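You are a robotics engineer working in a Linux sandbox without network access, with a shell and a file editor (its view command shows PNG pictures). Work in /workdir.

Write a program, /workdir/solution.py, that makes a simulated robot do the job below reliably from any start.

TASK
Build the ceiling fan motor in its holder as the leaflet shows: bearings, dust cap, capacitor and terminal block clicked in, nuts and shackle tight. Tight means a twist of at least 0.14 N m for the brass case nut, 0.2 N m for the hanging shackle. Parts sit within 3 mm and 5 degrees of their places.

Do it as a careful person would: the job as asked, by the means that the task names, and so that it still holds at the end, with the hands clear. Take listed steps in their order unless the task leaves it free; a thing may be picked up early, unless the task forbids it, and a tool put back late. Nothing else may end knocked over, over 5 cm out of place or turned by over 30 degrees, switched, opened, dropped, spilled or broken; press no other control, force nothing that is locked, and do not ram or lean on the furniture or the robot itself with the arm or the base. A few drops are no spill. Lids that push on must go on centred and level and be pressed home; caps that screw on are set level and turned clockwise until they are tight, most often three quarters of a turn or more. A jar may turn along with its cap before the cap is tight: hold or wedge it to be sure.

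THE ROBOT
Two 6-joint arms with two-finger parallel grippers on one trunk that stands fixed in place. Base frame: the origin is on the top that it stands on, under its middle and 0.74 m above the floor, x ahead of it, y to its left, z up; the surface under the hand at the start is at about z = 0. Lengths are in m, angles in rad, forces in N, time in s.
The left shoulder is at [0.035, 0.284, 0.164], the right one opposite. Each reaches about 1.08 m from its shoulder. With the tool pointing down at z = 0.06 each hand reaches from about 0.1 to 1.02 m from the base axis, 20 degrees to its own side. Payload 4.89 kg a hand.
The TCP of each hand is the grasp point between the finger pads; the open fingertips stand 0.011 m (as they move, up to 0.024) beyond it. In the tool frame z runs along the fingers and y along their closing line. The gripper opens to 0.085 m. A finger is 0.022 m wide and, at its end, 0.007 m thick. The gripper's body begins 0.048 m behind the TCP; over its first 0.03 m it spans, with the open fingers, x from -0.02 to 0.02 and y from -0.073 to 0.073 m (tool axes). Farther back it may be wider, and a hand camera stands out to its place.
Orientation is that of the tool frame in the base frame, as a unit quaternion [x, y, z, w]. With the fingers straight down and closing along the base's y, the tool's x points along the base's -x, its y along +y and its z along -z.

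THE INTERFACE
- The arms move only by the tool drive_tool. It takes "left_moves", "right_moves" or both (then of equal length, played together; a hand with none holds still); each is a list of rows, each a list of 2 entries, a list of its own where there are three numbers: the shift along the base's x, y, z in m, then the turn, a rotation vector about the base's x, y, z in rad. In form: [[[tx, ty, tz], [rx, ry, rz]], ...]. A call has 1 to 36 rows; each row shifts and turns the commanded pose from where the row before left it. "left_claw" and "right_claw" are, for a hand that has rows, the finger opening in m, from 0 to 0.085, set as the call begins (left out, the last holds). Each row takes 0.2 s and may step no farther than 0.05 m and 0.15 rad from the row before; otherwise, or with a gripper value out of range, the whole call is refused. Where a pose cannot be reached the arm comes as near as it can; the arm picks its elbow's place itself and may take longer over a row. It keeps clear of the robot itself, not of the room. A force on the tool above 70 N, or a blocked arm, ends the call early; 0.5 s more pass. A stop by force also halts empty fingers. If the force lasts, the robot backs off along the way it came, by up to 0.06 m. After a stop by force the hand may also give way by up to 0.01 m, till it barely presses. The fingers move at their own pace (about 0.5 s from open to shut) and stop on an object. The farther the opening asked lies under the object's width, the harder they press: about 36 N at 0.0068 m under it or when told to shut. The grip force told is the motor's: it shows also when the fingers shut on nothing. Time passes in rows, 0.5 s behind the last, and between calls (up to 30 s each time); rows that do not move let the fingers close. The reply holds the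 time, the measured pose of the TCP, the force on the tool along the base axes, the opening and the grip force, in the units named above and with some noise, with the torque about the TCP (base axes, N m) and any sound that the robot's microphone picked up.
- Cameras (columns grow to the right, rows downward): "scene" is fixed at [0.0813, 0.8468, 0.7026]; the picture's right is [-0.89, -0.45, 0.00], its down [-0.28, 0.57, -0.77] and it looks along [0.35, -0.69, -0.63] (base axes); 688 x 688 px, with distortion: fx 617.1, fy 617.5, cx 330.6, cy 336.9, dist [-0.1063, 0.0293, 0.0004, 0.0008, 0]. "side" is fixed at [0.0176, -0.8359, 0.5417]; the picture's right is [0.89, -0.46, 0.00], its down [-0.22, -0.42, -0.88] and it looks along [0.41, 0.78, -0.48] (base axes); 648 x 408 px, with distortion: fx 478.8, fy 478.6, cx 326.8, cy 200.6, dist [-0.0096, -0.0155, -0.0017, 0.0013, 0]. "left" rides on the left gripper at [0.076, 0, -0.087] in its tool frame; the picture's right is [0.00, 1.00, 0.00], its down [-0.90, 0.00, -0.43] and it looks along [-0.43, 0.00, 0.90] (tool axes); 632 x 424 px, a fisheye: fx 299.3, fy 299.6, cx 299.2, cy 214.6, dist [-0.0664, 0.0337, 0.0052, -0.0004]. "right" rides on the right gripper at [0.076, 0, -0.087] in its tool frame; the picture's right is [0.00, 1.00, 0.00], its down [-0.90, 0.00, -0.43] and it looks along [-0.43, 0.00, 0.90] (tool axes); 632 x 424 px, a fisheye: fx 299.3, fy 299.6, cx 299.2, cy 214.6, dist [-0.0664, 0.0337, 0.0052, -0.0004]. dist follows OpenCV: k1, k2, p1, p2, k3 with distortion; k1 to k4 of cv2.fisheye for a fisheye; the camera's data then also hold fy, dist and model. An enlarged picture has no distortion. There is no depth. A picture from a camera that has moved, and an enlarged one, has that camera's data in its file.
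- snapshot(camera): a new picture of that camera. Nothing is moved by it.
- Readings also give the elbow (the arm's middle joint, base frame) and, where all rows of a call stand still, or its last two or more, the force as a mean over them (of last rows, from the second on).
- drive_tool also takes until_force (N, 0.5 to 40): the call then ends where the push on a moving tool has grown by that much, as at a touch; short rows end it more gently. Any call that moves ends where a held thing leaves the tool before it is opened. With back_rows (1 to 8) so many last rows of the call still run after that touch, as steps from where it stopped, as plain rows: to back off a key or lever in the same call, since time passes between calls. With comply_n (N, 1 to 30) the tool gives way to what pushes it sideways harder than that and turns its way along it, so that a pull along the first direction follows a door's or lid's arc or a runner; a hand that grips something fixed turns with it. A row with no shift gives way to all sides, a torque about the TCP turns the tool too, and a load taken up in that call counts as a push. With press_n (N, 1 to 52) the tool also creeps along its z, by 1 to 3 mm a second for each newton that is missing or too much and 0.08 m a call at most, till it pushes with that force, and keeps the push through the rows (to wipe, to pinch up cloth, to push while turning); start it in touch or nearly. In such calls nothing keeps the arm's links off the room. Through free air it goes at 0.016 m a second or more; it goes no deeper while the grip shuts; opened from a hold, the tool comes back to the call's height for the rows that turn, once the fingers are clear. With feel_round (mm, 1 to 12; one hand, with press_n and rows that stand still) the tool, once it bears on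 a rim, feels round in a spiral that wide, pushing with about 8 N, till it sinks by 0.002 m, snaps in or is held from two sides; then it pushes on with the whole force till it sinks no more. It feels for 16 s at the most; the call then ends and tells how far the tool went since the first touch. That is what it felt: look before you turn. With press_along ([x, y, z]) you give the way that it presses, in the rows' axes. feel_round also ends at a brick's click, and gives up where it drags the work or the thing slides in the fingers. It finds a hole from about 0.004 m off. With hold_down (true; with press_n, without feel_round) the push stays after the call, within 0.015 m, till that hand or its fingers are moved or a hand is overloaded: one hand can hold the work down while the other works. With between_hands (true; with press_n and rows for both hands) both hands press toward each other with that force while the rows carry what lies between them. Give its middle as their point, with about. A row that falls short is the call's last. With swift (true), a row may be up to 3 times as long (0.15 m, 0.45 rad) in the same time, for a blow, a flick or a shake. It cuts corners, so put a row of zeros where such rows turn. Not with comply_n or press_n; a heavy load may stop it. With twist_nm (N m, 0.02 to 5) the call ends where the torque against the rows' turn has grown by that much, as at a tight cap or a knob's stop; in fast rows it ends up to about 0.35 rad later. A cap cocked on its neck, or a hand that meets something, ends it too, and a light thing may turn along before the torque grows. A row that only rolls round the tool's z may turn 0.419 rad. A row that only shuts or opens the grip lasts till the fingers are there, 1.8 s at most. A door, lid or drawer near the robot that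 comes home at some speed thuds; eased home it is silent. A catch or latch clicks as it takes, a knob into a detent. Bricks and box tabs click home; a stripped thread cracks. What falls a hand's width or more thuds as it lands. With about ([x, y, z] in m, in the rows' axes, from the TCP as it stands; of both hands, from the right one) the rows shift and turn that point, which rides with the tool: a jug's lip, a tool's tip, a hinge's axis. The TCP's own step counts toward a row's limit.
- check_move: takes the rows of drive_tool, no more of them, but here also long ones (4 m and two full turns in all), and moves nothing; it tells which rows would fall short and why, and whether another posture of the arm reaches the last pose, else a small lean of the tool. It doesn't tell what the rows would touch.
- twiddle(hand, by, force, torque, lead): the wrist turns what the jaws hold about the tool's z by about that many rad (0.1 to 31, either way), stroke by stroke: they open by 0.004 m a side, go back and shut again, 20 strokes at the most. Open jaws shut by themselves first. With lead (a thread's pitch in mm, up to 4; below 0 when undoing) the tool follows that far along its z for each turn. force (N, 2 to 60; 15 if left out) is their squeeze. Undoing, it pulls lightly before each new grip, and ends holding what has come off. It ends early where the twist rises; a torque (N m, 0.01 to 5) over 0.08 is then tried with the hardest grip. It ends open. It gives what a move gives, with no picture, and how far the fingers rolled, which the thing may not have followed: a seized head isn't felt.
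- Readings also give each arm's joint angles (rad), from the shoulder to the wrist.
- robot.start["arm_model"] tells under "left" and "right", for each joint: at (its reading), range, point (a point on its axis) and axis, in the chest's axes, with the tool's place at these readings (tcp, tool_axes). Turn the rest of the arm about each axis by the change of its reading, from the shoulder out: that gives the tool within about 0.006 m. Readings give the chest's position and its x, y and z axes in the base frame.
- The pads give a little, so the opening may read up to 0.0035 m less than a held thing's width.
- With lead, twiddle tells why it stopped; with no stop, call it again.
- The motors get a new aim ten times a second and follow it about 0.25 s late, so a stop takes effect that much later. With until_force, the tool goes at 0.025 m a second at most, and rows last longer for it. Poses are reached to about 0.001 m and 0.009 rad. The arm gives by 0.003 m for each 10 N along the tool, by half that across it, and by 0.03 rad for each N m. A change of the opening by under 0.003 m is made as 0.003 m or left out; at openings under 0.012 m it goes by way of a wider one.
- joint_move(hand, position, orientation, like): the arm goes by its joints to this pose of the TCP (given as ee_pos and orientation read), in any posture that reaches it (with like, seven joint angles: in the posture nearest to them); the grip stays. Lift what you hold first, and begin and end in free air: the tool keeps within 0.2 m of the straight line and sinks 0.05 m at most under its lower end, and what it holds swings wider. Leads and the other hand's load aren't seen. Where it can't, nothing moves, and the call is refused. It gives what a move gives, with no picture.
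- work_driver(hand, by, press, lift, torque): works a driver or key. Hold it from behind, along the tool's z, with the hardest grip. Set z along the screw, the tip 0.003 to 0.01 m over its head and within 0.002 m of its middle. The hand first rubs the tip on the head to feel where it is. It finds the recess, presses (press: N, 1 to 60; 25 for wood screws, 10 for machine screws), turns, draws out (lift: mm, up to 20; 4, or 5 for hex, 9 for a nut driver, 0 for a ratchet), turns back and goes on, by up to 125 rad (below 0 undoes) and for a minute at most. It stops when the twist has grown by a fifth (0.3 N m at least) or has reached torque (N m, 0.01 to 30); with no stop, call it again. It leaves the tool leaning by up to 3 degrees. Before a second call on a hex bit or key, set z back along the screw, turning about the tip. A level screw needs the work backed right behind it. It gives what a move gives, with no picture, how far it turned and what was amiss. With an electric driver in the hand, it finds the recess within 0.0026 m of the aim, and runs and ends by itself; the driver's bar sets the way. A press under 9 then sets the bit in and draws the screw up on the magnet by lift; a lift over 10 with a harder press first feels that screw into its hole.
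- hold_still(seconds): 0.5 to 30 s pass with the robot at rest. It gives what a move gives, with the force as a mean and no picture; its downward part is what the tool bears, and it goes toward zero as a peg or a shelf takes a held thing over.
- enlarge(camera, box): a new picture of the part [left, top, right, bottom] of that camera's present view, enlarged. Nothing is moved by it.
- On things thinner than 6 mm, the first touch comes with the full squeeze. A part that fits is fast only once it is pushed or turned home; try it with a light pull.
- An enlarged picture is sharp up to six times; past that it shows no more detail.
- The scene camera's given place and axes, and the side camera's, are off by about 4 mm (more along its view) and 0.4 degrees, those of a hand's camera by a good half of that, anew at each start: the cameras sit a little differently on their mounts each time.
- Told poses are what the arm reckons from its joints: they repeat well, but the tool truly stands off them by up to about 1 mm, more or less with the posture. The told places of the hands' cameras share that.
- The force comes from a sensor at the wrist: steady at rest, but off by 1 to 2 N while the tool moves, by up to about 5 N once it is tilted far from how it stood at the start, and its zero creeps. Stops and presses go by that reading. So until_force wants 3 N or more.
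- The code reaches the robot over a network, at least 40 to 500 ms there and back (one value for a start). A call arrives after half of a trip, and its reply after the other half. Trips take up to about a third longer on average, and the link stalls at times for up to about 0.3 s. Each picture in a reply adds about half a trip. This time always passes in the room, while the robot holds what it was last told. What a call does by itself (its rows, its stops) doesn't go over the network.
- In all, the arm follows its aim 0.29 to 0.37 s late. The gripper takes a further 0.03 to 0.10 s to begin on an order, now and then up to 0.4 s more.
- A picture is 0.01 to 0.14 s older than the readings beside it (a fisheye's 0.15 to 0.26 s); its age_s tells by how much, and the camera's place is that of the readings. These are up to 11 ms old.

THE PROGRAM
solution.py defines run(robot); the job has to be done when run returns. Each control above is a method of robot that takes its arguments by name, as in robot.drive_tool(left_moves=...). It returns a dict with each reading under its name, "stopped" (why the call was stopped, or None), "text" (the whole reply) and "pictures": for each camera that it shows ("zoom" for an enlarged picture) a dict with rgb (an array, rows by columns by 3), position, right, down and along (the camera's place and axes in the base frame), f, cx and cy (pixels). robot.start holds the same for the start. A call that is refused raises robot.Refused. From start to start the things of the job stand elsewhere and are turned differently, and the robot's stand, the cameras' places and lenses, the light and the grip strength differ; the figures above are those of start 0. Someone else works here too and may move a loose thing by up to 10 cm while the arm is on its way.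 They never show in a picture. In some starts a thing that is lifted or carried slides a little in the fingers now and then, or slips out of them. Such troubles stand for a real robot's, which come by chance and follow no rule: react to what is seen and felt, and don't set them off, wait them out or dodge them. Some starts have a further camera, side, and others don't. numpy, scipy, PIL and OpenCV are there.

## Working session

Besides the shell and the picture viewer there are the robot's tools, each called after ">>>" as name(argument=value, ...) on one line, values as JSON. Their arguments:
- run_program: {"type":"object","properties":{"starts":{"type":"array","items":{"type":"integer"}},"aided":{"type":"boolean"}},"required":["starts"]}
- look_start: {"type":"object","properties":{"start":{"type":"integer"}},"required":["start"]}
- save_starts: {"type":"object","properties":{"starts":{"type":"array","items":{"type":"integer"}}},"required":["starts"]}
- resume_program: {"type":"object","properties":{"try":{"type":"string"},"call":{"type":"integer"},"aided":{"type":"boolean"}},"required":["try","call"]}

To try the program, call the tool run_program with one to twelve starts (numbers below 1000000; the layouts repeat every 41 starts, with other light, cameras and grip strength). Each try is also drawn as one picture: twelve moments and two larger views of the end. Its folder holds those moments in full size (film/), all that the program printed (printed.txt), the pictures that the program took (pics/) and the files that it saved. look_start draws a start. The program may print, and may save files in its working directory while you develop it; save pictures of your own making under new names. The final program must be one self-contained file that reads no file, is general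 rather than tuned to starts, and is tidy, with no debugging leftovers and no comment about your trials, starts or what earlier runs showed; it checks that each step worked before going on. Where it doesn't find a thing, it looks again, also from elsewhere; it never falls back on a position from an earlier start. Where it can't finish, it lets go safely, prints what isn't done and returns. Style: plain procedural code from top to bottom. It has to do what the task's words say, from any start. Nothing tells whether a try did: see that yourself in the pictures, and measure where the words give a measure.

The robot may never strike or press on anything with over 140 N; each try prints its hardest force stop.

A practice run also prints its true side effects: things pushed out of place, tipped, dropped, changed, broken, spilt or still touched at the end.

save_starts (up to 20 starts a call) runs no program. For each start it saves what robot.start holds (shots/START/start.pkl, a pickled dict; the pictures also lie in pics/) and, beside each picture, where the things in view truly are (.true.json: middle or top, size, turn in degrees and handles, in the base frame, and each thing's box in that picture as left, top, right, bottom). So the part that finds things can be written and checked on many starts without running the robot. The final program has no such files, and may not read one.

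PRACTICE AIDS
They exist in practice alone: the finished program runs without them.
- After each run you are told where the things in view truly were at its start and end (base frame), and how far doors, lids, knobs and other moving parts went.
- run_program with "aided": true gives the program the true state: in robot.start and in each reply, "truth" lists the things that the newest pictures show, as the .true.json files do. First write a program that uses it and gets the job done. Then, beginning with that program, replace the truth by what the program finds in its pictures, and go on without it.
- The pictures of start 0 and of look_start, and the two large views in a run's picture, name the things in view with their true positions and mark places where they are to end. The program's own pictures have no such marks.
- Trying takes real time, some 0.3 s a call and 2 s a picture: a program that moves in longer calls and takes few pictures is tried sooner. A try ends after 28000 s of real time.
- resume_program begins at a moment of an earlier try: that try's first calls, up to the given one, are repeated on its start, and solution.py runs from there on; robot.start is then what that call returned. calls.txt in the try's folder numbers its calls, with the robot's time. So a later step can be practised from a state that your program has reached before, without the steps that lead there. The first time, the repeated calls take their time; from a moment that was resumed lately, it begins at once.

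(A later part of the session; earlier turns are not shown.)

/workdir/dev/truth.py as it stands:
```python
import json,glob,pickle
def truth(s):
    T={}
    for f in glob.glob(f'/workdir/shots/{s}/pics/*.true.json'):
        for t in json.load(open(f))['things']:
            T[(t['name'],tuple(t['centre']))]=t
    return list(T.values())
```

```bash
cd /workdir; cat src/30_sight.py; cat dev/lib.py; cat dev/base0.py; cat dev/e4.py
```

```text
# ---------------------------------------------------------------- pictures and matching shapes to them

def project(pic, points):
    v = (points - pic['eye']) @ pic['axes'].T
    return v[..., :2] / v[..., 2:] * pic['f'] + pic['centre']


def ray_at(pic, uv):
    return unit(np.r_[(np.asarray(uv) - pic['centre']) / pic['f'], 1] @ pic['axes'])


def on_level(pic, uv, z):
    ray = ray_at(pic, uv)
    return pic['eye'] + ray * (z - pic['eye'][2]) / ray[2]


def in_view(pic, points, border=4):
    uv = project(pic, points)
    ahead = (points - pic['eye']) @ pic['axes'][2] > 0.02
    return ahead & (uv.min(-1) > border) & (uv.max(-1) < len(pic['rgb']) - 1 - border)


def hidden(eye, points, faces):
    """Which points lie behind one of the faces, seen from the eye."""
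    corners = (faces - eye).astype(np.float32)
    normals = np.cross(corners[:, 2] - corners[:, 0], corners[:, 3] - corners[:, 1])
    front = (normals * corners[:, 0]).sum(1) < 0
    corners, normals = corners[front], normals[front]
    rays = ((points - eye) * (1 - 0.0006 / norm(points - eye))[:, None]).astype(np.float32)
    hit = rays @ normals.T < (normals * corners[:, 0]).sum(1)
    for i in range(4):
        hit &= rays @ np.cross(corners[:, i], corners[:, i - 1] - corners[:, i]).T >= 0
    return hit.any(1)


def seen(form, T, pic, points):
    """Which of a shape's points (in its own frame) the picture shows."""
    world = moved(T, points)
    good = in_view(pic, world)
    good[good] = ~hidden(moved(inverse(T), pic['eye']), points[good], form['faces'])
    for screen in pic['screens']:
        good[good] = ~hidden(pic['eye'], world[good], screen)
    return good


def thinned(rows, most):
    return rows if len(rows) <= most else rows[(np.arange(most) * 0.618034 % 1 * len(rows)).astype(int)]


def outline(form, T, pic, most=900):
    """The shape's edges in the picture: their points, pixels, normals in the picture and lengths."""
    e = form['edges']
    to_eye = moved(inverse(T), pic['eye']) - e[:, :3]
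    one, two = (e[:, 6:9] * to_eye).sum(1) > 0, (e[:, 9:12] * to_eye).sum(1) > 0
    e = thinned(e[(one != two) | (one & (e[:, 12] > 0))], most)
    e = e[seen(form, T, pic, e[:, :3])]
    points = moved(T, e[:, :3])
    uv = project(pic, points)
    along = project(pic, points + e[:, 3:6] @ T[:3, :3].T * MM) - uv
    return points, uv, unit(along)[:, ::-1] * [1, -1], norm(along) * e[:, 13]


def painted(form, T, pic, most=300):
    """The shape's painted skin in the picture: pixels, paints and areas."""
    s = form['skin']
    facing = (s[:, 3:6] * unit(moved(inverse(T), pic['eye']) - s[:, :3])).sum(1)
    s = thinned(np.c_[s, facing][(facing > 0.1) & (s[:, 7] > 0)], most)
    s = s[seen(form, T, pic, s[:, :3])]
    return project(pic, moved(T, s[:, :3])), s[:, 7].astype(int), s[:, 6] * s[:, 8]


def tones(rgb):
    r, g, b = np.moveaxis(rgb.astype(np.float32) + 4, -1, 0)
    return np.stack([np.log(r + g + b), np.log(r / g), np.log(g / b)], -1)


def paint_map(tone, paint):
    """How well each pixel's tone matches a paint, from 0 to 1."""
    out = np.ones(tone.shape[:-1], np.float32)
    for i, ((low, high), soft) in enumerate(zip(PAINTS[paint], (0.3, 0.08, 0.1))):
        out *= np.clip(np.minimum(tone[..., i] - low, high - tone[..., i]) / soft + 0.5, 0, 1)
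    return out


def layer(pic, shrink, name):
    """A map made from the picture at 1/shrink of its size: a paint's share, or the edges' doubled direction."""
    if (shrink, name) not in pic['layers']:
        small = cv2.resize(pic['rgb'].astype(np.float32), None, fx=1 / shrink, fy=1 / shrink, interpolation=cv2.INTER_AREA)
        if name == 'edges':
            soft = cv2.GaussianBlur(np.sqrt(small + 4), (0, 0), 0.7)
            gx, gy = cv2.Sobel(soft, -1, 1, 0) / 8, cv2.Sobel(soft, -1, 0, 1) / 8
            xx, xy, yy = (gx * gx).sum(2), (gx * gy).sum(2), (gy * gy).sum(2)
            out = np.dstack([xx - yy, 2 * xy]) / (xx + yy + 0.06 + 0.12 * np.sqrt(xx + yy))[..., None]
        else:
            out = paint_map(tones(cv2.GaussianBlur(small, (0, 0), 0.7)) - W['bench'][pic['hand']], name)[..., None]
        pic['layers'][shrink, name] = np.pad(out, ((64, 64), (64, 64), (0, 0)))
    return pic['layers'][shrink, name]


def slide_sum(image, uv, weights, shrink, reach):
    """The weighted sum of a layer at the pixels, for every shift of them up to reach."""
    u, v = np.round((uv + 0.5) / shrink - 0.5).astype(int).T + 64 - reach
    windows = np.lib.stride_tricks.sliding_window_view(image, (2 * reach + 1,) * 2, (0, 1))
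    return np.tensordot(weights.astype(np.float32), windows[v, u], 2)


def match_map(form, T, pic, shrink, reach):
    """How well the shape matches the picture, by edges and by paint, for every shift of it up to reach."""
    _, uv, n, length = outline(form, T, pic, 500)
    if len(uv) < 20:
        return np.zeros((2 * reach + 1,) * 2)
    doubled = np.c_[n[:, 0] ** 2 - n[:, 1] ** 2, 2 * n[:, 0] * n[:, 1]] * (length / length.sum())[:, None]
    score = slide_sum(layer(pic, shrink, 'edges'), uv, doubled, shrink, reach)
    uv, paint, area = painted(form, T, pic)
    if len(uv) < 5:
        return score
    for i in set(paint):
        weights = area[paint == i, None] / area.sum()
        score += 0.5 * slide_sum(layer(pic, shrink, list(PAINTS)[i]), uv[paint == i], weights, shrink, reach)
    return score / 1.5


def shrink_for(pic, T, cell):
    return max(1, int(round(cell * pic['f'] / norm(T[:3, 3] - pic['eye']))))


def match(form, T, pics, cell=0.4 * MM):
    return float(np.mean([match_map(form, T, pic, shrink_for(pic, T, cell), 0)[0, 0] for pic in pics]))


def search(form, poses, pic, reach, cell=0.6 * MM):
    """Each pose slid level to where it matches the picture best: (score, pose), the best first."""
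    found = []
    for T in poses:
        middle = moved(T, form['middle'])
        shrink = shrink_for(pic, T, cell)
        cells = min(int(reach * pic['f'] / norm(middle - pic['eye']) / shrink) + 1, 62)
        score = match_map(form, T, pic, shrink, cells)
        v, u = np.unravel_index(score.argmax(), score.shape)
        there = on_level(pic, project(pic, middle) + (np.array([u, v]) - cells) * shrink, middle[2])
        found.append((float(score.max()), shifted(T, there - middle)))
    return sorted(found, key=lambda item: -item[0])


def edge_offsets(form, T, pic, reach):
    """For the shape's edge points: which way and how far (m) the picture's nearest edge lies, and a weight."""
    points, uv, n, length = outline(form, T, pic)
    if len(points) < 20:
        return np.zeros((0, 3)), np.zeros((0, 3)), np.zeros(0), np.zeros(0)
    scale = pic['f'] / np.median((points - pic['eye']) @ pic['axes'][2])
    sigma = max(reach * scale, 1.)
    step = max(0.5, sigma / 5)
    blur = round(max(0.7, step), 1)
    if blur not in pic['layers']:
        pic['layers'][blur] = cv2.GaussianBlur(np.sqrt(pic['rgb'].astype(np.float32) + 4), (0, 0), blur)
    d = np.arange(-14, 15) * step
    profile = 0
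    for side in (-2, 0, 2):
        at = (uv[:, None] + d[:, None] * n[:, None] + side * n[:, None, ::-1] * [1, -1]).astype(np.float32)
        profile = profile + cv2.remap(pic['layers'][blur], at, None, cv2.INTER_LINEAR, borderMode=cv2.BORDER_REPLICATE)
    slope = norm(profile[:, 2:] - profile[:, :-2]) / (6 * step) * max(blur, 1)
    before, here, after, d = slope[:, :-2], slope[:, 1:-1], slope[:, 2:], d[2:-2]
    merit = (here >= before) * (here > after) * here ** 2 / (here ** 2 + 0.06) * np.exp(-0.5 * (d / sigma) ** 2)
    i, j = np.arange(len(points)), merit.argmax(1)
    offset = d[j] + step * 0.5 * (after - before)[i, j] / np.maximum((2 * here - before - after)[i, j], 1e-6)
    v = (points - pic['eye']) @ pic['axes'].T
    way = np.c_[n, -(n * v[:, :2]).sum(1) / v[:, 2]] @ pic['axes']
    return points, way, np.clip(offset, d[0], d[-1]) * v[:, 2] / pic['f'], merit[i, j] * length / length.sum()


def robust_step(J, offset, weight, reach, prior, drift):
    """The least squares step that moves edges by their offsets, held back by a prior, with outliers faded out."""
    step = np.zeros(J.shape[1])
    for _ in range(4):
        w = weight / (1 + ((offset - J @ step) / (0.5 * reach)) ** 2) * 40 / (0.15 * MM) ** 2
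        step = np.linalg.solve(J.T @ (J * w[:, None]) + prior, J.T @ (w * offset) - prior @ drift)
    return step


def fit(form, T, pics, slack, axes=np.eye(3), reaches=(1.2, 0.8, 0.5, 0.35, 0.25)):
    """The pose near T that puts the shape's edges on those of the pictures.

    slack: how far it may be from T, in mm along and degrees about the three axes."""
    both = np.kron(np.eye(2), axes)
    prior = both @ np.diag((np.array(slack) * np.repeat([MM, np.pi / 180], 3)) ** -2.) @ both.T
    drift = np.zeros(6)
    for reach in reaches:
        middle = moved(T, form['middle'])
        points, way, offset, weight = map(np.concatenate, zip(*[edge_offsets(form, T, p, reach * MM) for p in pics]))
        step = robust_step(np.c_[way, np.cross(points - middle, way)], offset, weight, reach * MM, prior, drift)
        T = shifted(turned(T, step[3:], middle), step[:3])
        drift += step
    return T
import glob, json, time, os, sys, pickle
for f in sorted(glob.glob('/workdir/src/*.py')): exec(compile(open(f).read(), f, 'exec'))
W['shapes']=SH=build_shapes(); W['bench']={}
def load(f,hand=None):
    c=json.load(open(f[:-4]+'.json')); rgb=np.ascontiguousarray(cv2.imread(f)[:,:,::-1])
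    hand=hand or ('left' if 'left' in f else 'right')
    return dict(rgb=rgb,eye=np.array(c['position']),axes=np.array([c['right'],c['down'],c['along']]),f=c['f'],centre=np.array([c['cx'],c['cy']]),screens=[],layers={},hand=hand,name=f)
def overlay(form,T,pic,size=420,crop=True):
    _,uv,n,l=outline(form,T,pic,3000)
    c=project(pic,moved(T,form['middle'])); r=form['size']*1.15*pic['f']/norm(moved(T,form['middle'])-pic['eye'])
    if not crop: c=np.array([316,316.]); r=316
    k=size/2/r; im=cv2.warpAffine(pic['rgb'][:,:,::-1].copy(),np.array([[k,0,size/2-k*c[0]],[0,k,size/2-k*c[1]]]),(size,size),flags=2)
    im=(255*(im/255.)**.75).astype(np.uint8)
    for p in (uv-c)*k+size/2: cv2.circle(im,(int(p[0]*8),int(p[1]*8)),6,(0,255,0),-1,cv2.LINE_AA,3)
    return im
def sheet(ims,cols):
    ims=list(ims)
    while len(ims)%cols: ims.append(0*ims[0])
    cv2.imwrite('/workdir/dev/m.png',np.vstack([np.hstack(ims[i:i+cols]) for i in range(0,len(ims),cols)]))
def label(im,t): cv2.putText(im,t,(2,12),0,.42,(0,255,255),1); return im
sys.path.insert(0,'/workdir/dev')
from truth import truth
NAMES={'bright rotor ring':'rotor ring','rewound stator':'stator','brass spacer':'spacer','small copper-brown cover':'cover','case washer':'washer','blue carrier plate':'carrier plate','black rubber sleeve':'sleeve','copper-brown canopy':'canopy','red-sealed bearing':'red bearing','brass case nut':'nut','blue-sealed bearing':'blue bearing','steel dust cap':'dust cap'}
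def survey_dir(s): return '/workdir/runs/007_start0' if s==0 else f'/workdir/runs/008_start{s}'
import numpy as np, cv2, json, pickle, time
from scipy.spatial.transform import Rotation as Ro

S = {}
CAM_AT = np.array([0.076, 0, -0.087])

def save(name, pic):
    cv2.imwrite(name + '.png', pic['rgb'][:, :, ::-1])
    json.dump({k: v for k, v in pic.items() if k != 'rgb'}, open(name + '.json', 'w'), default=lambda a: np.asarray(a).tolist())

def call(name, **kw):
    r = getattr(S['robot'], name)(**kw)
    if 'left_ee_pos' in r:
        S['r'] = r
    return r

def pose(h):
    return np.array(S['r'][h + '_ee_pos']), Ro.from_quat(S['r'][h + '_orientation']).as_matrix()

def down(yaw=0., pitch=0.):
    return (Ro.from_rotvec([0, 0, yaw]) * Ro.from_rotvec([0, pitch, 0]) * Ro.from_quat([0, 1, 0, 0])).as_matrix()

def go(h, p, R=None, step=0.04, claw=None, **kw):
    p0, R0 = pose(h)
    R = R0 if R is None else R
    d = np.asarray(p) - p0
    w = Ro.from_matrix(R @ R0.T).as_rotvec()
    n = int(max(np.linalg.norm(d) / step, np.linalg.norm(w) / 0.14)) + 1
    rows = [[(d / n).tolist(), (w / n).tolist()]] * n
    if claw is not None:
        kw[h + '_claw'] = claw
    for i in range(0, n, 36):
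        r = call('drive_tool', **{h + '_moves': rows[i:i + 36]}, **kw)
        if r['stopped']:
            print('stopped', r['stopped'])
            break
    return r

def cam_axes(h):
    c = S['robot'].start['pictures'][h]
    return np.array([[0, 1, 0], [-.902, 0, -.4317], [-.4317, 0, .902]])

def fish(h, X):
    p, R = pose(h)
    c = S['cams'][h]
    v = cam_axes(h) @ (R.T @ (np.asarray(X) - p) - CAM_AT)
    r = np.hypot(v[0], v[1]); th = np.arctan2(r, v[2]); k = c['dist']
    td = th * (1 + k[0] * th**2 + k[1] * th**4 + k[2] * th**6 + k[3] * th**8)
    return np.array([c['cx'] + c['f'] * td * v[0] / r, c['cy'] + c['fy'] * td * v[1] / r]), np.linalg.norm(v)

def zoom(h, X, size):
    uv, d = fish(h, X)
    w = max(size / d * 300 / 2, 26)
    return call('enlarge', camera=h, box=[int(uv[0] - w), int(uv[1] - w), int(uv[0] + w), int(uv[1] + w)])['pictures']['zoom']

def view(h, X, dist, yaw, slant, off=0.25):
    """camera at dist from X, ray slanted from the vertical by slant; X is off rad above the picture's middle"""
    R = down(yaw, -(slant + off - 0.4464))
    ray = np.array([np.cos(yaw) * np.sin(slant), np.sin(yaw) * np.sin(slant), -np.cos(slant)])
    return go(h, np.asarray(X) - dist * ray - R @ CAM_AT, R)

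def begin(robot):
    S['robot'] = robot; S['r'] = robot.start
    S['cams'] = {h: {k: v for k, v in call('snapshot', camera=h)['pictures'][h].items() if k != 'rgb'} for h in ('left', 'right')}
def run(robot):
    begin(robot)
    import os
    first = not os.path.exists('/workdir/dev/chk.pkl')
    if robot.start['right_ee_pos'][1] < -.6:
        go('right', [0.45, -0.55, 0.33])
    go('left', [0.42, 0.45, 0.35], down(0))
    for h, sg in (('right', -1), ('left', 1)):
        for i, (x, y) in enumerate([(.48, .1), (.48, .32), (.48, .53), (.28, .53), (.27, .31), (.22, .1)]):
            R = down(0, .0 if x > .4 else .35)
            go(h, np.array([x, sg * y, .41]) - R @ CAM_AT, R)
            call('drive_tool', **{h + '_moves': [STILL]})
            uv, d = fish(h, [x + (.07 if x > .4 else .0), sg * y, 0])
            b = [int(uv[0] - 135), max(0, int(uv[1] - 135)), int(uv[0] + 135)]; b.append(b[1] + 270)
            save(f's_{h}{i}', call('enlarge', camera=h, box=b)['pictures']['zoom'])
        go(h, [0.40, sg * .45, 0.35], down(0))
    if not first:
        return
    h = 'right'
    go(h, [.33, -.25, .25])
    for d in (0, 0, .0002, .0002, .0002, .0002, -.0002, -.0002, -.0002, -.0002, .001, -.001):
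        r = call('drive_tool', right_moves=[[[d, d, d], [0, 0, 0]], STILL]); print(d, r['right_ee_pos'], r['right_orientation'])
    rng = np.random.default_rng(0); out = []
    p0, R0 = pose(h)
    while len(out) < 300:
        a, rr = rng.uniform(-.9, 1.4), rng.uniform(.12, .3)
        T = frame([.06 + rr * np.cos(a), -.42 + rr * np.sin(a), rng.uniform(.03, .2)], rot(level(rng.uniform(0, 7)) * rng.uniform(0, .8)) @ down(rng.uniform(-2.5, 2.5)))
        q = joints_for(h, T)
        if q is None: continue
        g = own_gap(T, arm_at(h, q)[1], hand_boxes(.085))
        if not -.03 < g < .04: continue
        q0 = joints_for(h, frame(p0, R0))
        Ts = [frame(p0, R0)] + [arm_at(h, q0 + (q - q0) * s)[0] for s in np.linspace(0, 1, 9)[1:]]
        gs = [own_gap(*arm_at(h, q0 + (q - q0) * s), hand_boxes(.085)) for s in np.linspace(0, 1, 9)]
        if min(gs) < g - 1e-4: continue
        rows = [[(b[:3, 3] - a[:3, 3]).tolist(), rotvec(b[:3, :3] @ a[:3, :3].T).tolist()] for a, b in zip(Ts, Ts[1:])]
        out.append((T, g, robot.check_move(right_moves=rows)['text']))
    pickle.dump(out, open('/workdir/dev/chk.pkl', 'wb'))
```

View /workdir/dev/leaflet.png

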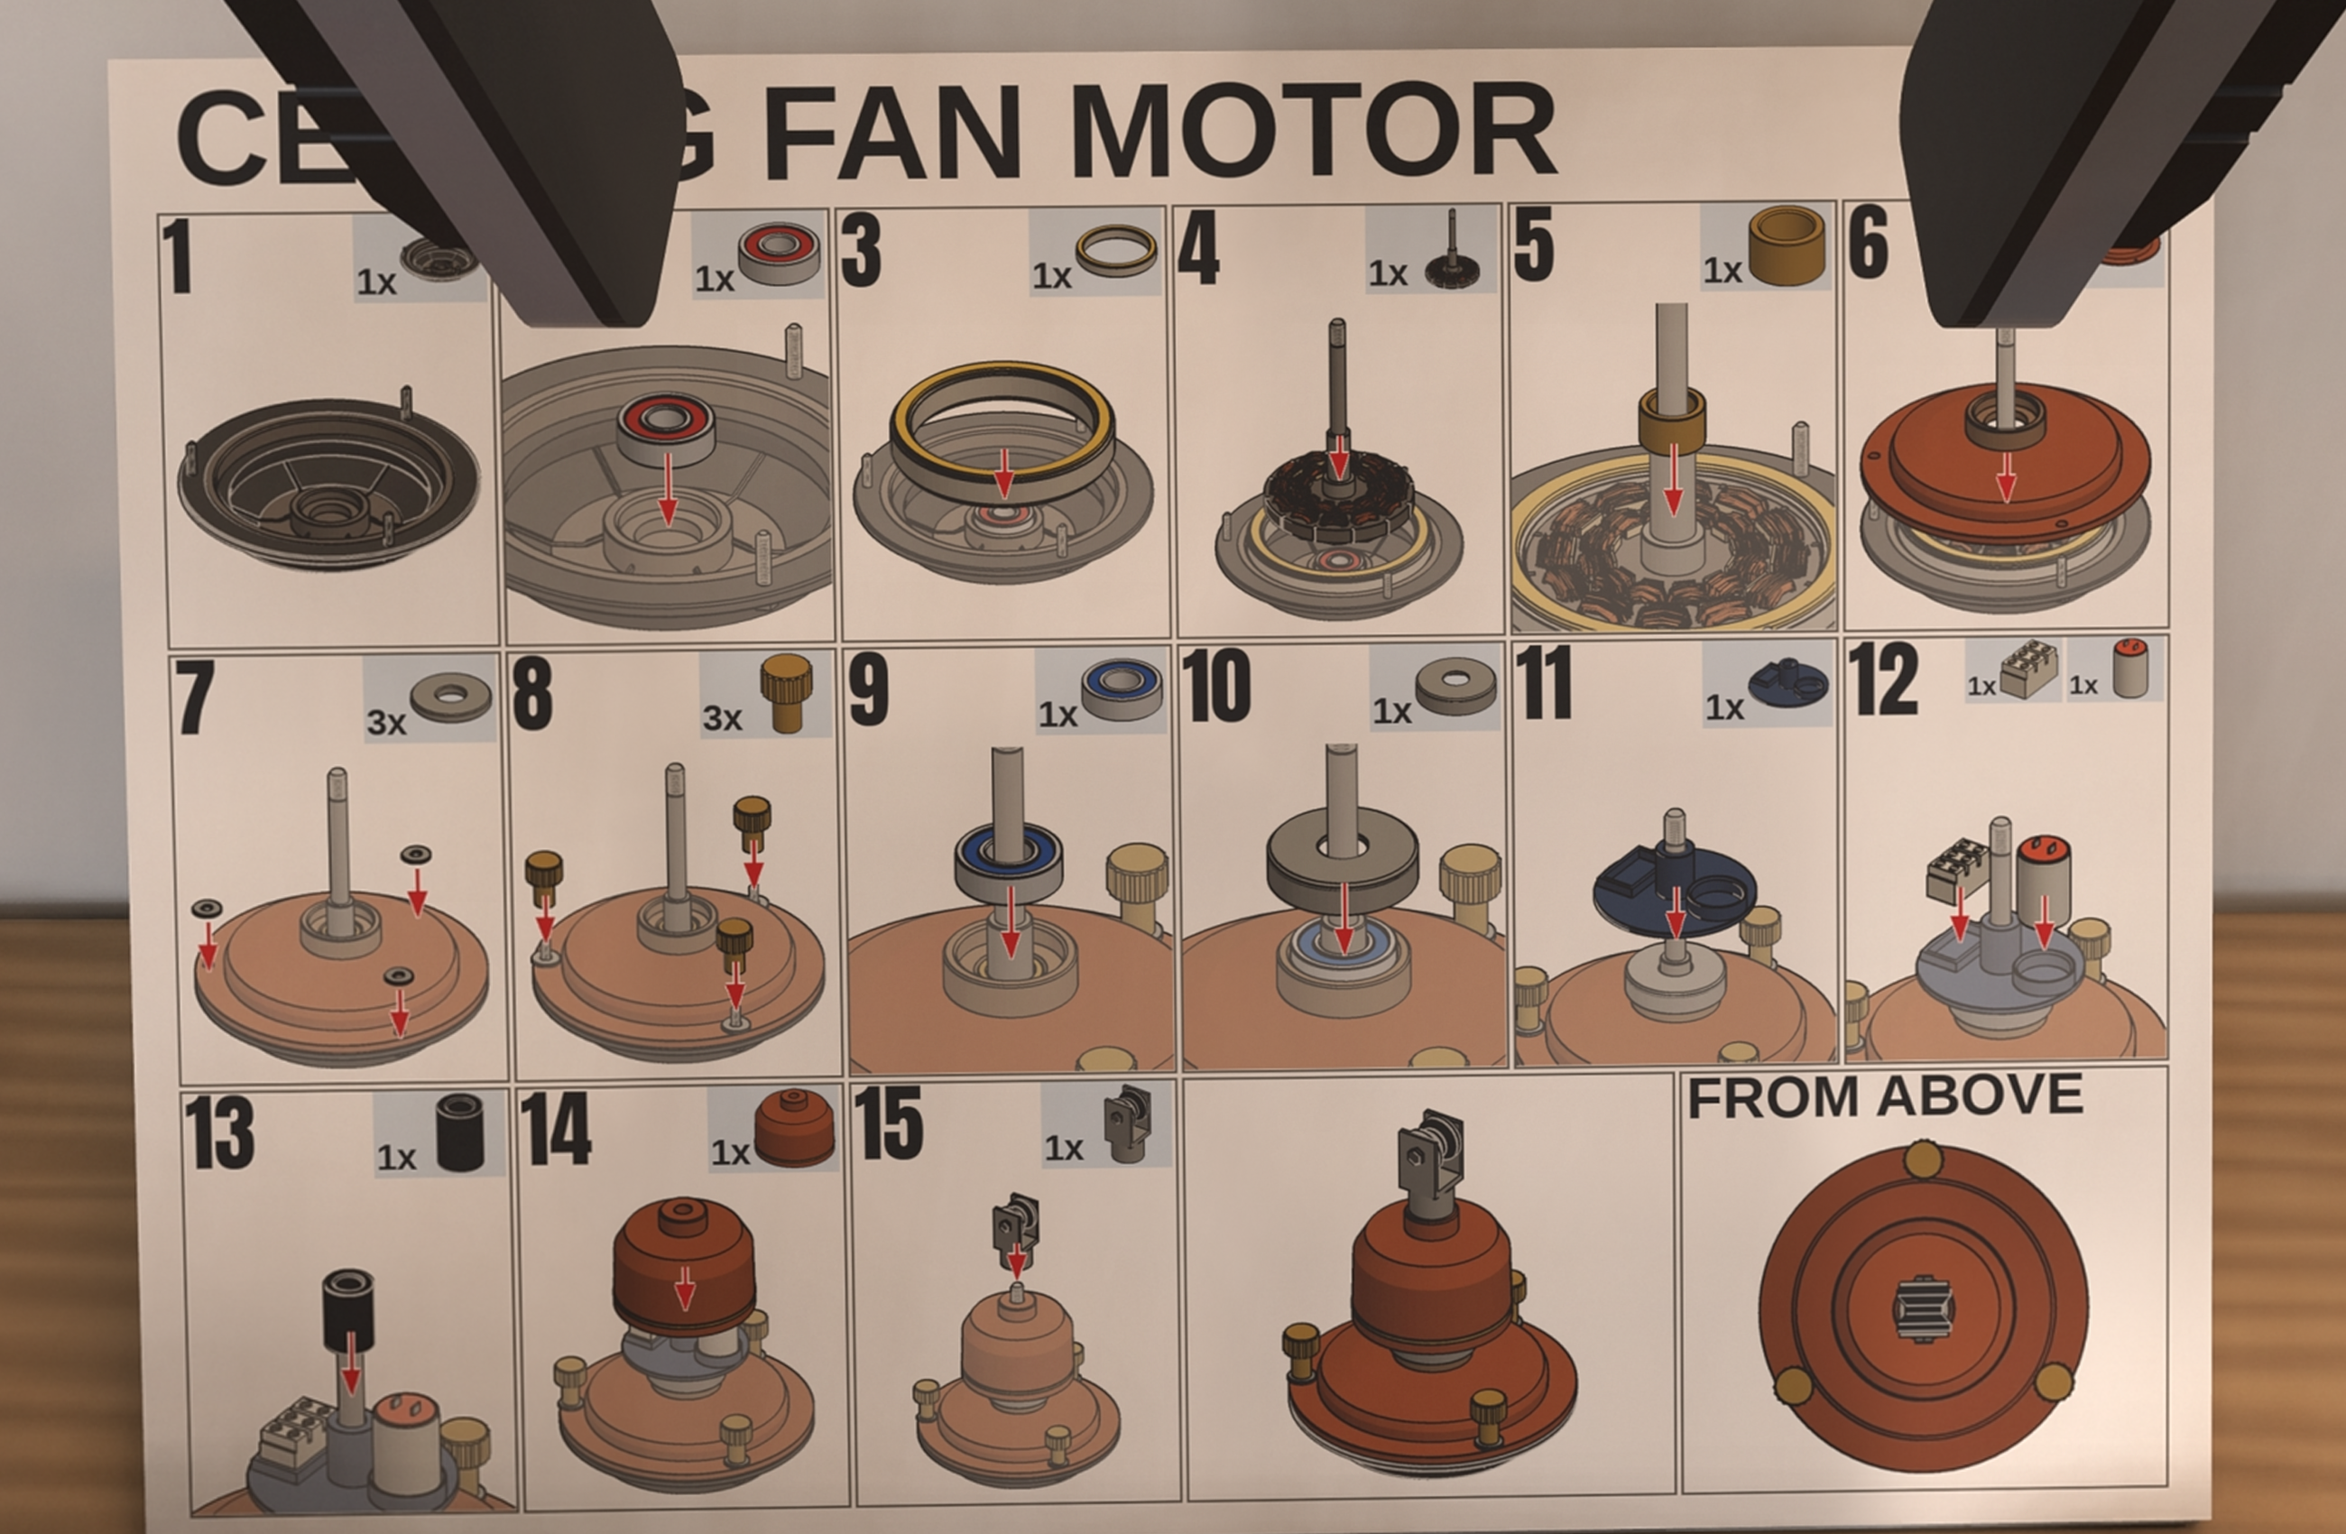

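View /workdir/start0/pics/000_scene.png

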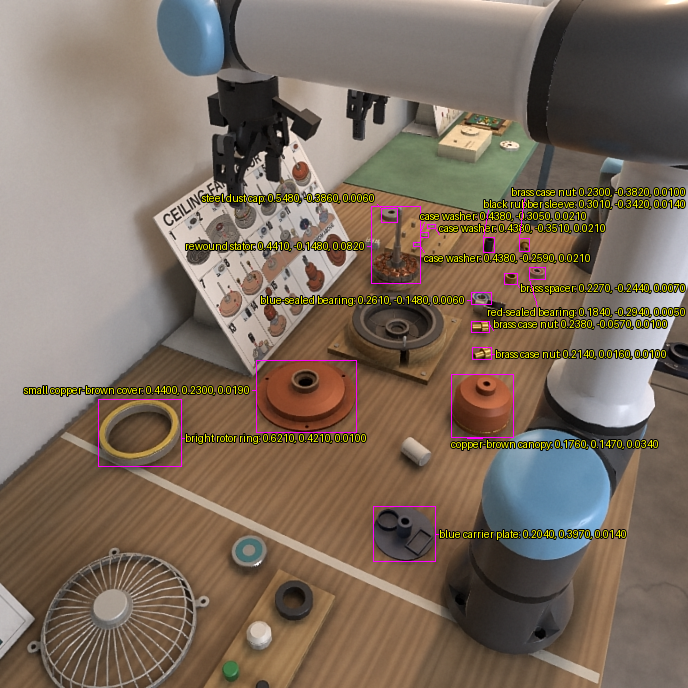

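```bash
cd /workdir; cat dev/ortho.py dev/truth.py dev/t2.py dev/mont.py; ls runs/005_start0 | head -80; python3 dev/ortho.py runs/007_start0
```

```text
import numpy as np, cv2, json, glob, sys
def load(f):
    c=json.load(open(f[:-4]+'.json')); c['rgb']=np.ascontiguousarray(cv2.imread(f)[:,:,::-1]); return c
def ortho(d,ppm=1000,z=.008,x0=.04,x1=.74,y0=-.64,y1=.52):
    x,y=np.meshgrid(np.arange(x0,x1,1/ppm),np.arange(y0,y1,1/ppm),indexing='ij')
    out=np.zeros(x.shape+(3,),np.uint8); best=np.full(x.shape,9.)
    for f in sorted(glob.glob(d+'/s_*.png')):
        c=load(f); A=np.array([c['right'],c['down'],c['along']]); D=np.dstack([x,y,0*x+z])-c['position']; v=D@A.T
        u=(v[...,0]/v[...,2]*c['f']+c['cx']).astype(np.float32); w=(v[...,1]/v[...,2]*c['f']+c['cy']).astype(np.float32)
        cost=np.hypot(D[...,0],D[...,1])+((u<0)|(u>631)|(w<0)|(w>631))*9+((v[...,1]/v[...,2]>.12)&(abs(v[...,0]/v[...,2])>.28))*1
        m=cost<best; out[m]=cv2.remap(c['rgb'],u,w,1)[m]; best[m]=cost[m]
    return out[:,:,::-1].copy()
if __name__=='__main__':
    ims=[ortho(d,830) for d in sys.argv[1:]]
    cv2.imwrite('/workdir/dev/m.png',np.vstack([np.hstack(ims[i:i+2]) for i in range(0,len(ims),2)]))
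import json,glob,pickle
def truth(s):
    T={}
    for f in glob.glob(f'/workdir/shots/{s}/pics/*.true.json'):
        for t in json.load(open(f))['things']:
            T[(t['name'],tuple(t['centre']))]=t
    return list(T.values())
exec(open('/workdir/dev/lib.py').read())
D='/workdir/runs/005_start0/'
ref=np.median(tones(load(D+'sleeve_top.png')['rgb']).reshape(-1,3),0); W['bench']={'left':ref,'right':ref}
Rz=lambda d: rot([0,0,np.radians(d)]); Ry=rot([0,np.pi/2,0])
def tune(make,x,pics,T,step=2.5,slack=[2,2,.3,.2,.2,3],search_=True):
    x=dict(x); f=shape(make(**x),step)
    Ts=[search(f,[T],p,.005)[0][1] if search_ else T for p in pics]
    def cost(x):
        f=shape(make(**x),step); s=0
        for p,T in zip(pics,Ts):
            _,_,o,w=edge_offsets(f,T,p,sg); s+=(w*np.exp(-.5*(o/sg)**2)).sum()
        return s/len(pics)
    for sg,ds in ((.5*MM,(-2,-1,-.5,.5,1,2)),(.3*MM,(-.6,-.3,.3,.6)),(.2*MM,(-.3,-.15,.15,.3)),(.2*MM,(-.1,.1))):
        f=shape(make(**x),step); Ts=[fit(f,T,[p],slack) for p,T in zip(pics,Ts)]
        for k in x:
            x[k]+=max((cost({**x,k:x[k]+d}),d) for d in (0,)+ds)[1]
    print({k:round(v,2) for k,v in x.items()},round(cost(x),2),[(T[:3,3]*1000).round(1).tolist() for T in Ts])
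    return f,Ts
L=lambda *n:[load(D+k+'.png') for k in n]
if __name__=='__main__':
  tune(lambda a,b,h,H,c,d,e:[brick(-a,a,-b,b,0,h,'white')]+[brick(-c,c,y-d,y+d,h,H,'white') for y in(-e,0,e)]+[rod(2.3,H,H+.1,'any',8,at=(x,y,0)) for x in(-4,4) for y in(-10,0,10)],dict(a=8,b=14.8,h=13,H=17,c=7.7,d=3.8,e=10),L('block_top','block_a','block_b'),frame([.531,-.238,0],Rz(100)),2)
  tune(lambda t,H,cx,ri,ro,h,bx,a,b,w,g:[lathe((5.2,0,'navy'),(40,0),(40,t),(9.4,t),(9.4,H),(5.2,H)),lathe((ri,t,'navy'),(ro,t),(ro,h),(ri,h),at=(cx,0,0)),brick(bx-a-w,bx-a,-b-w,b+w,t,g,'navy'),brick(bx+a,bx+a+w,-b-w,b+w,t,g,'navy'),brick(bx-a,bx+a,-b-w,-b,t,g,'navy'),brick(bx-a,bx+a,b,b+w,t,g,'navy')],dict(t=2.5,H=27,cx=24,ri=12.9,ro=14.8,h=9,bx=-23,a=8.3,b=15.3,w=2,g=7),L('plate_top','plate_b'),frame([.204,.397,0],Rz(-13)))
  across=(np.pi/2,0,0)
  tune(lambda r,h,g,a,b,H,z,R,e:[lathe((0,14,'any'),(5,14),(5,0),(r,0),(r,h),(0,h)),brick(-a,a,-b,b,h,g,'any'),brick(-a,a,-b,2-b,g,H,'any'),brick(-a,a,b-2,b,g,H,'any'),rod(4.2,-e,e,'any',8,at=(0,0,z),turn=across),lathe((0,-11,'black'),(R,-11),(R,-7),(9,-2),(9,2),(R,7),(R,11),(0,11),at=(0,0,z),turn=across,sides=24)],dict(r=12.3,h=17.5,g=21.5,a=13,b=13.2,H=53.5,z=41.5,R=13,e=16.5),L('shackle_top','shackle_b','shackle_c'),frame([.264,-.114,.013],Rz(182)@Ry))
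  tune(lambda a,b,c,d,R:[lathe((0,0,'any'),(5.9,0),(5.9,15),(10,15),(10,c),(7.4,c),(7.4,d),(4.9,d),(4.9,155),(0,155)),lathe((10,a,'any'),(R,a),(R,b),(10,b),sides=48)],dict(a=20,b=30,c=38,d=73.5,R=48.5),L('coil_b','stator_b','coil_top'),frame([.441,-.148,.0045]),3,[1,1,.1,.1,.1,1])
import sys, cv2, numpy as np, os, glob
cols=int(sys.argv[1]); size=int(sys.argv[2]); fs=sys.argv[3:]
ims=[]
for f in fs:
    im=cv2.imread(f)
    if im is None: continue
    s=size/max(im.shape[:2]); im=cv2.resize(im,None,fx=s,fy=s,interpolation=cv2.INTER_AREA)
    cv2.putText(im,os.path.basename(f)[:-4],(3,13),0,.45,(0,255,255),1)
    ims.append(im)
H=max(i.shape[0] for i in ims)
ims=[np.pad(i,((0,H-i.shape[0]),(0,size-i.shape[1]),(0,0))) for i in ims]
while len(ims)%cols: ims.append(np.zeros_like(ims[0]))
cv2.imwrite('/workdir/dev/m.png',np.vstack([np.hstack(ims[i:i+cols]) for i in range(0,len(ims),cols)]))
block_a.json
block_a.png
block_b.json
block_b.png
block_top.json
block_top.png
blue_b.json
blue_b.png
blue_top.json
blue_top.png
boss_a.json
boss_a.png
boss_c.json
boss_c.png
boss_top.json
boss_top.png
calls.txt
canopy_b.json
canopy_b.png
canopy_top.json
canopy_top.png
cap_a.json
cap_a.png
cap_top.json
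cap_top.png
capac_b.json
capac_b.png
capac_top.json
capac_top.png
case_a.json
case_a.png
case_b.json
case_b.png
case_c.json
case_c.png
case_top.json
case_top.png
coil_b.json
coil_b.png
coil_top.json
coil_top.png
cover_a.json
cover_a.png
cover_c.json
cover_c.png
cover_top.json
cover_top.png
coverboss_a.json
coverboss_a.png
coverboss_c.json
coverboss_c.png
coverboss_top.json
coverboss_top.png
film
film.png
nut_b.json
nut_b.png
nut_c.json
nut_c.png
nut_top.json
nut_top.png
pics
plate_b.json
plate_b.png
plate_top.json
plate_top.png
printed.txt
red_b.json
red_b.png
red_top.json
red_top.png
ring_a.json
ring_a.png
ring_top.json
ring_top.png
shackle_b.json
shackle_b.png
shackle_c.json
shackle_c.png
shackle_top.json
```

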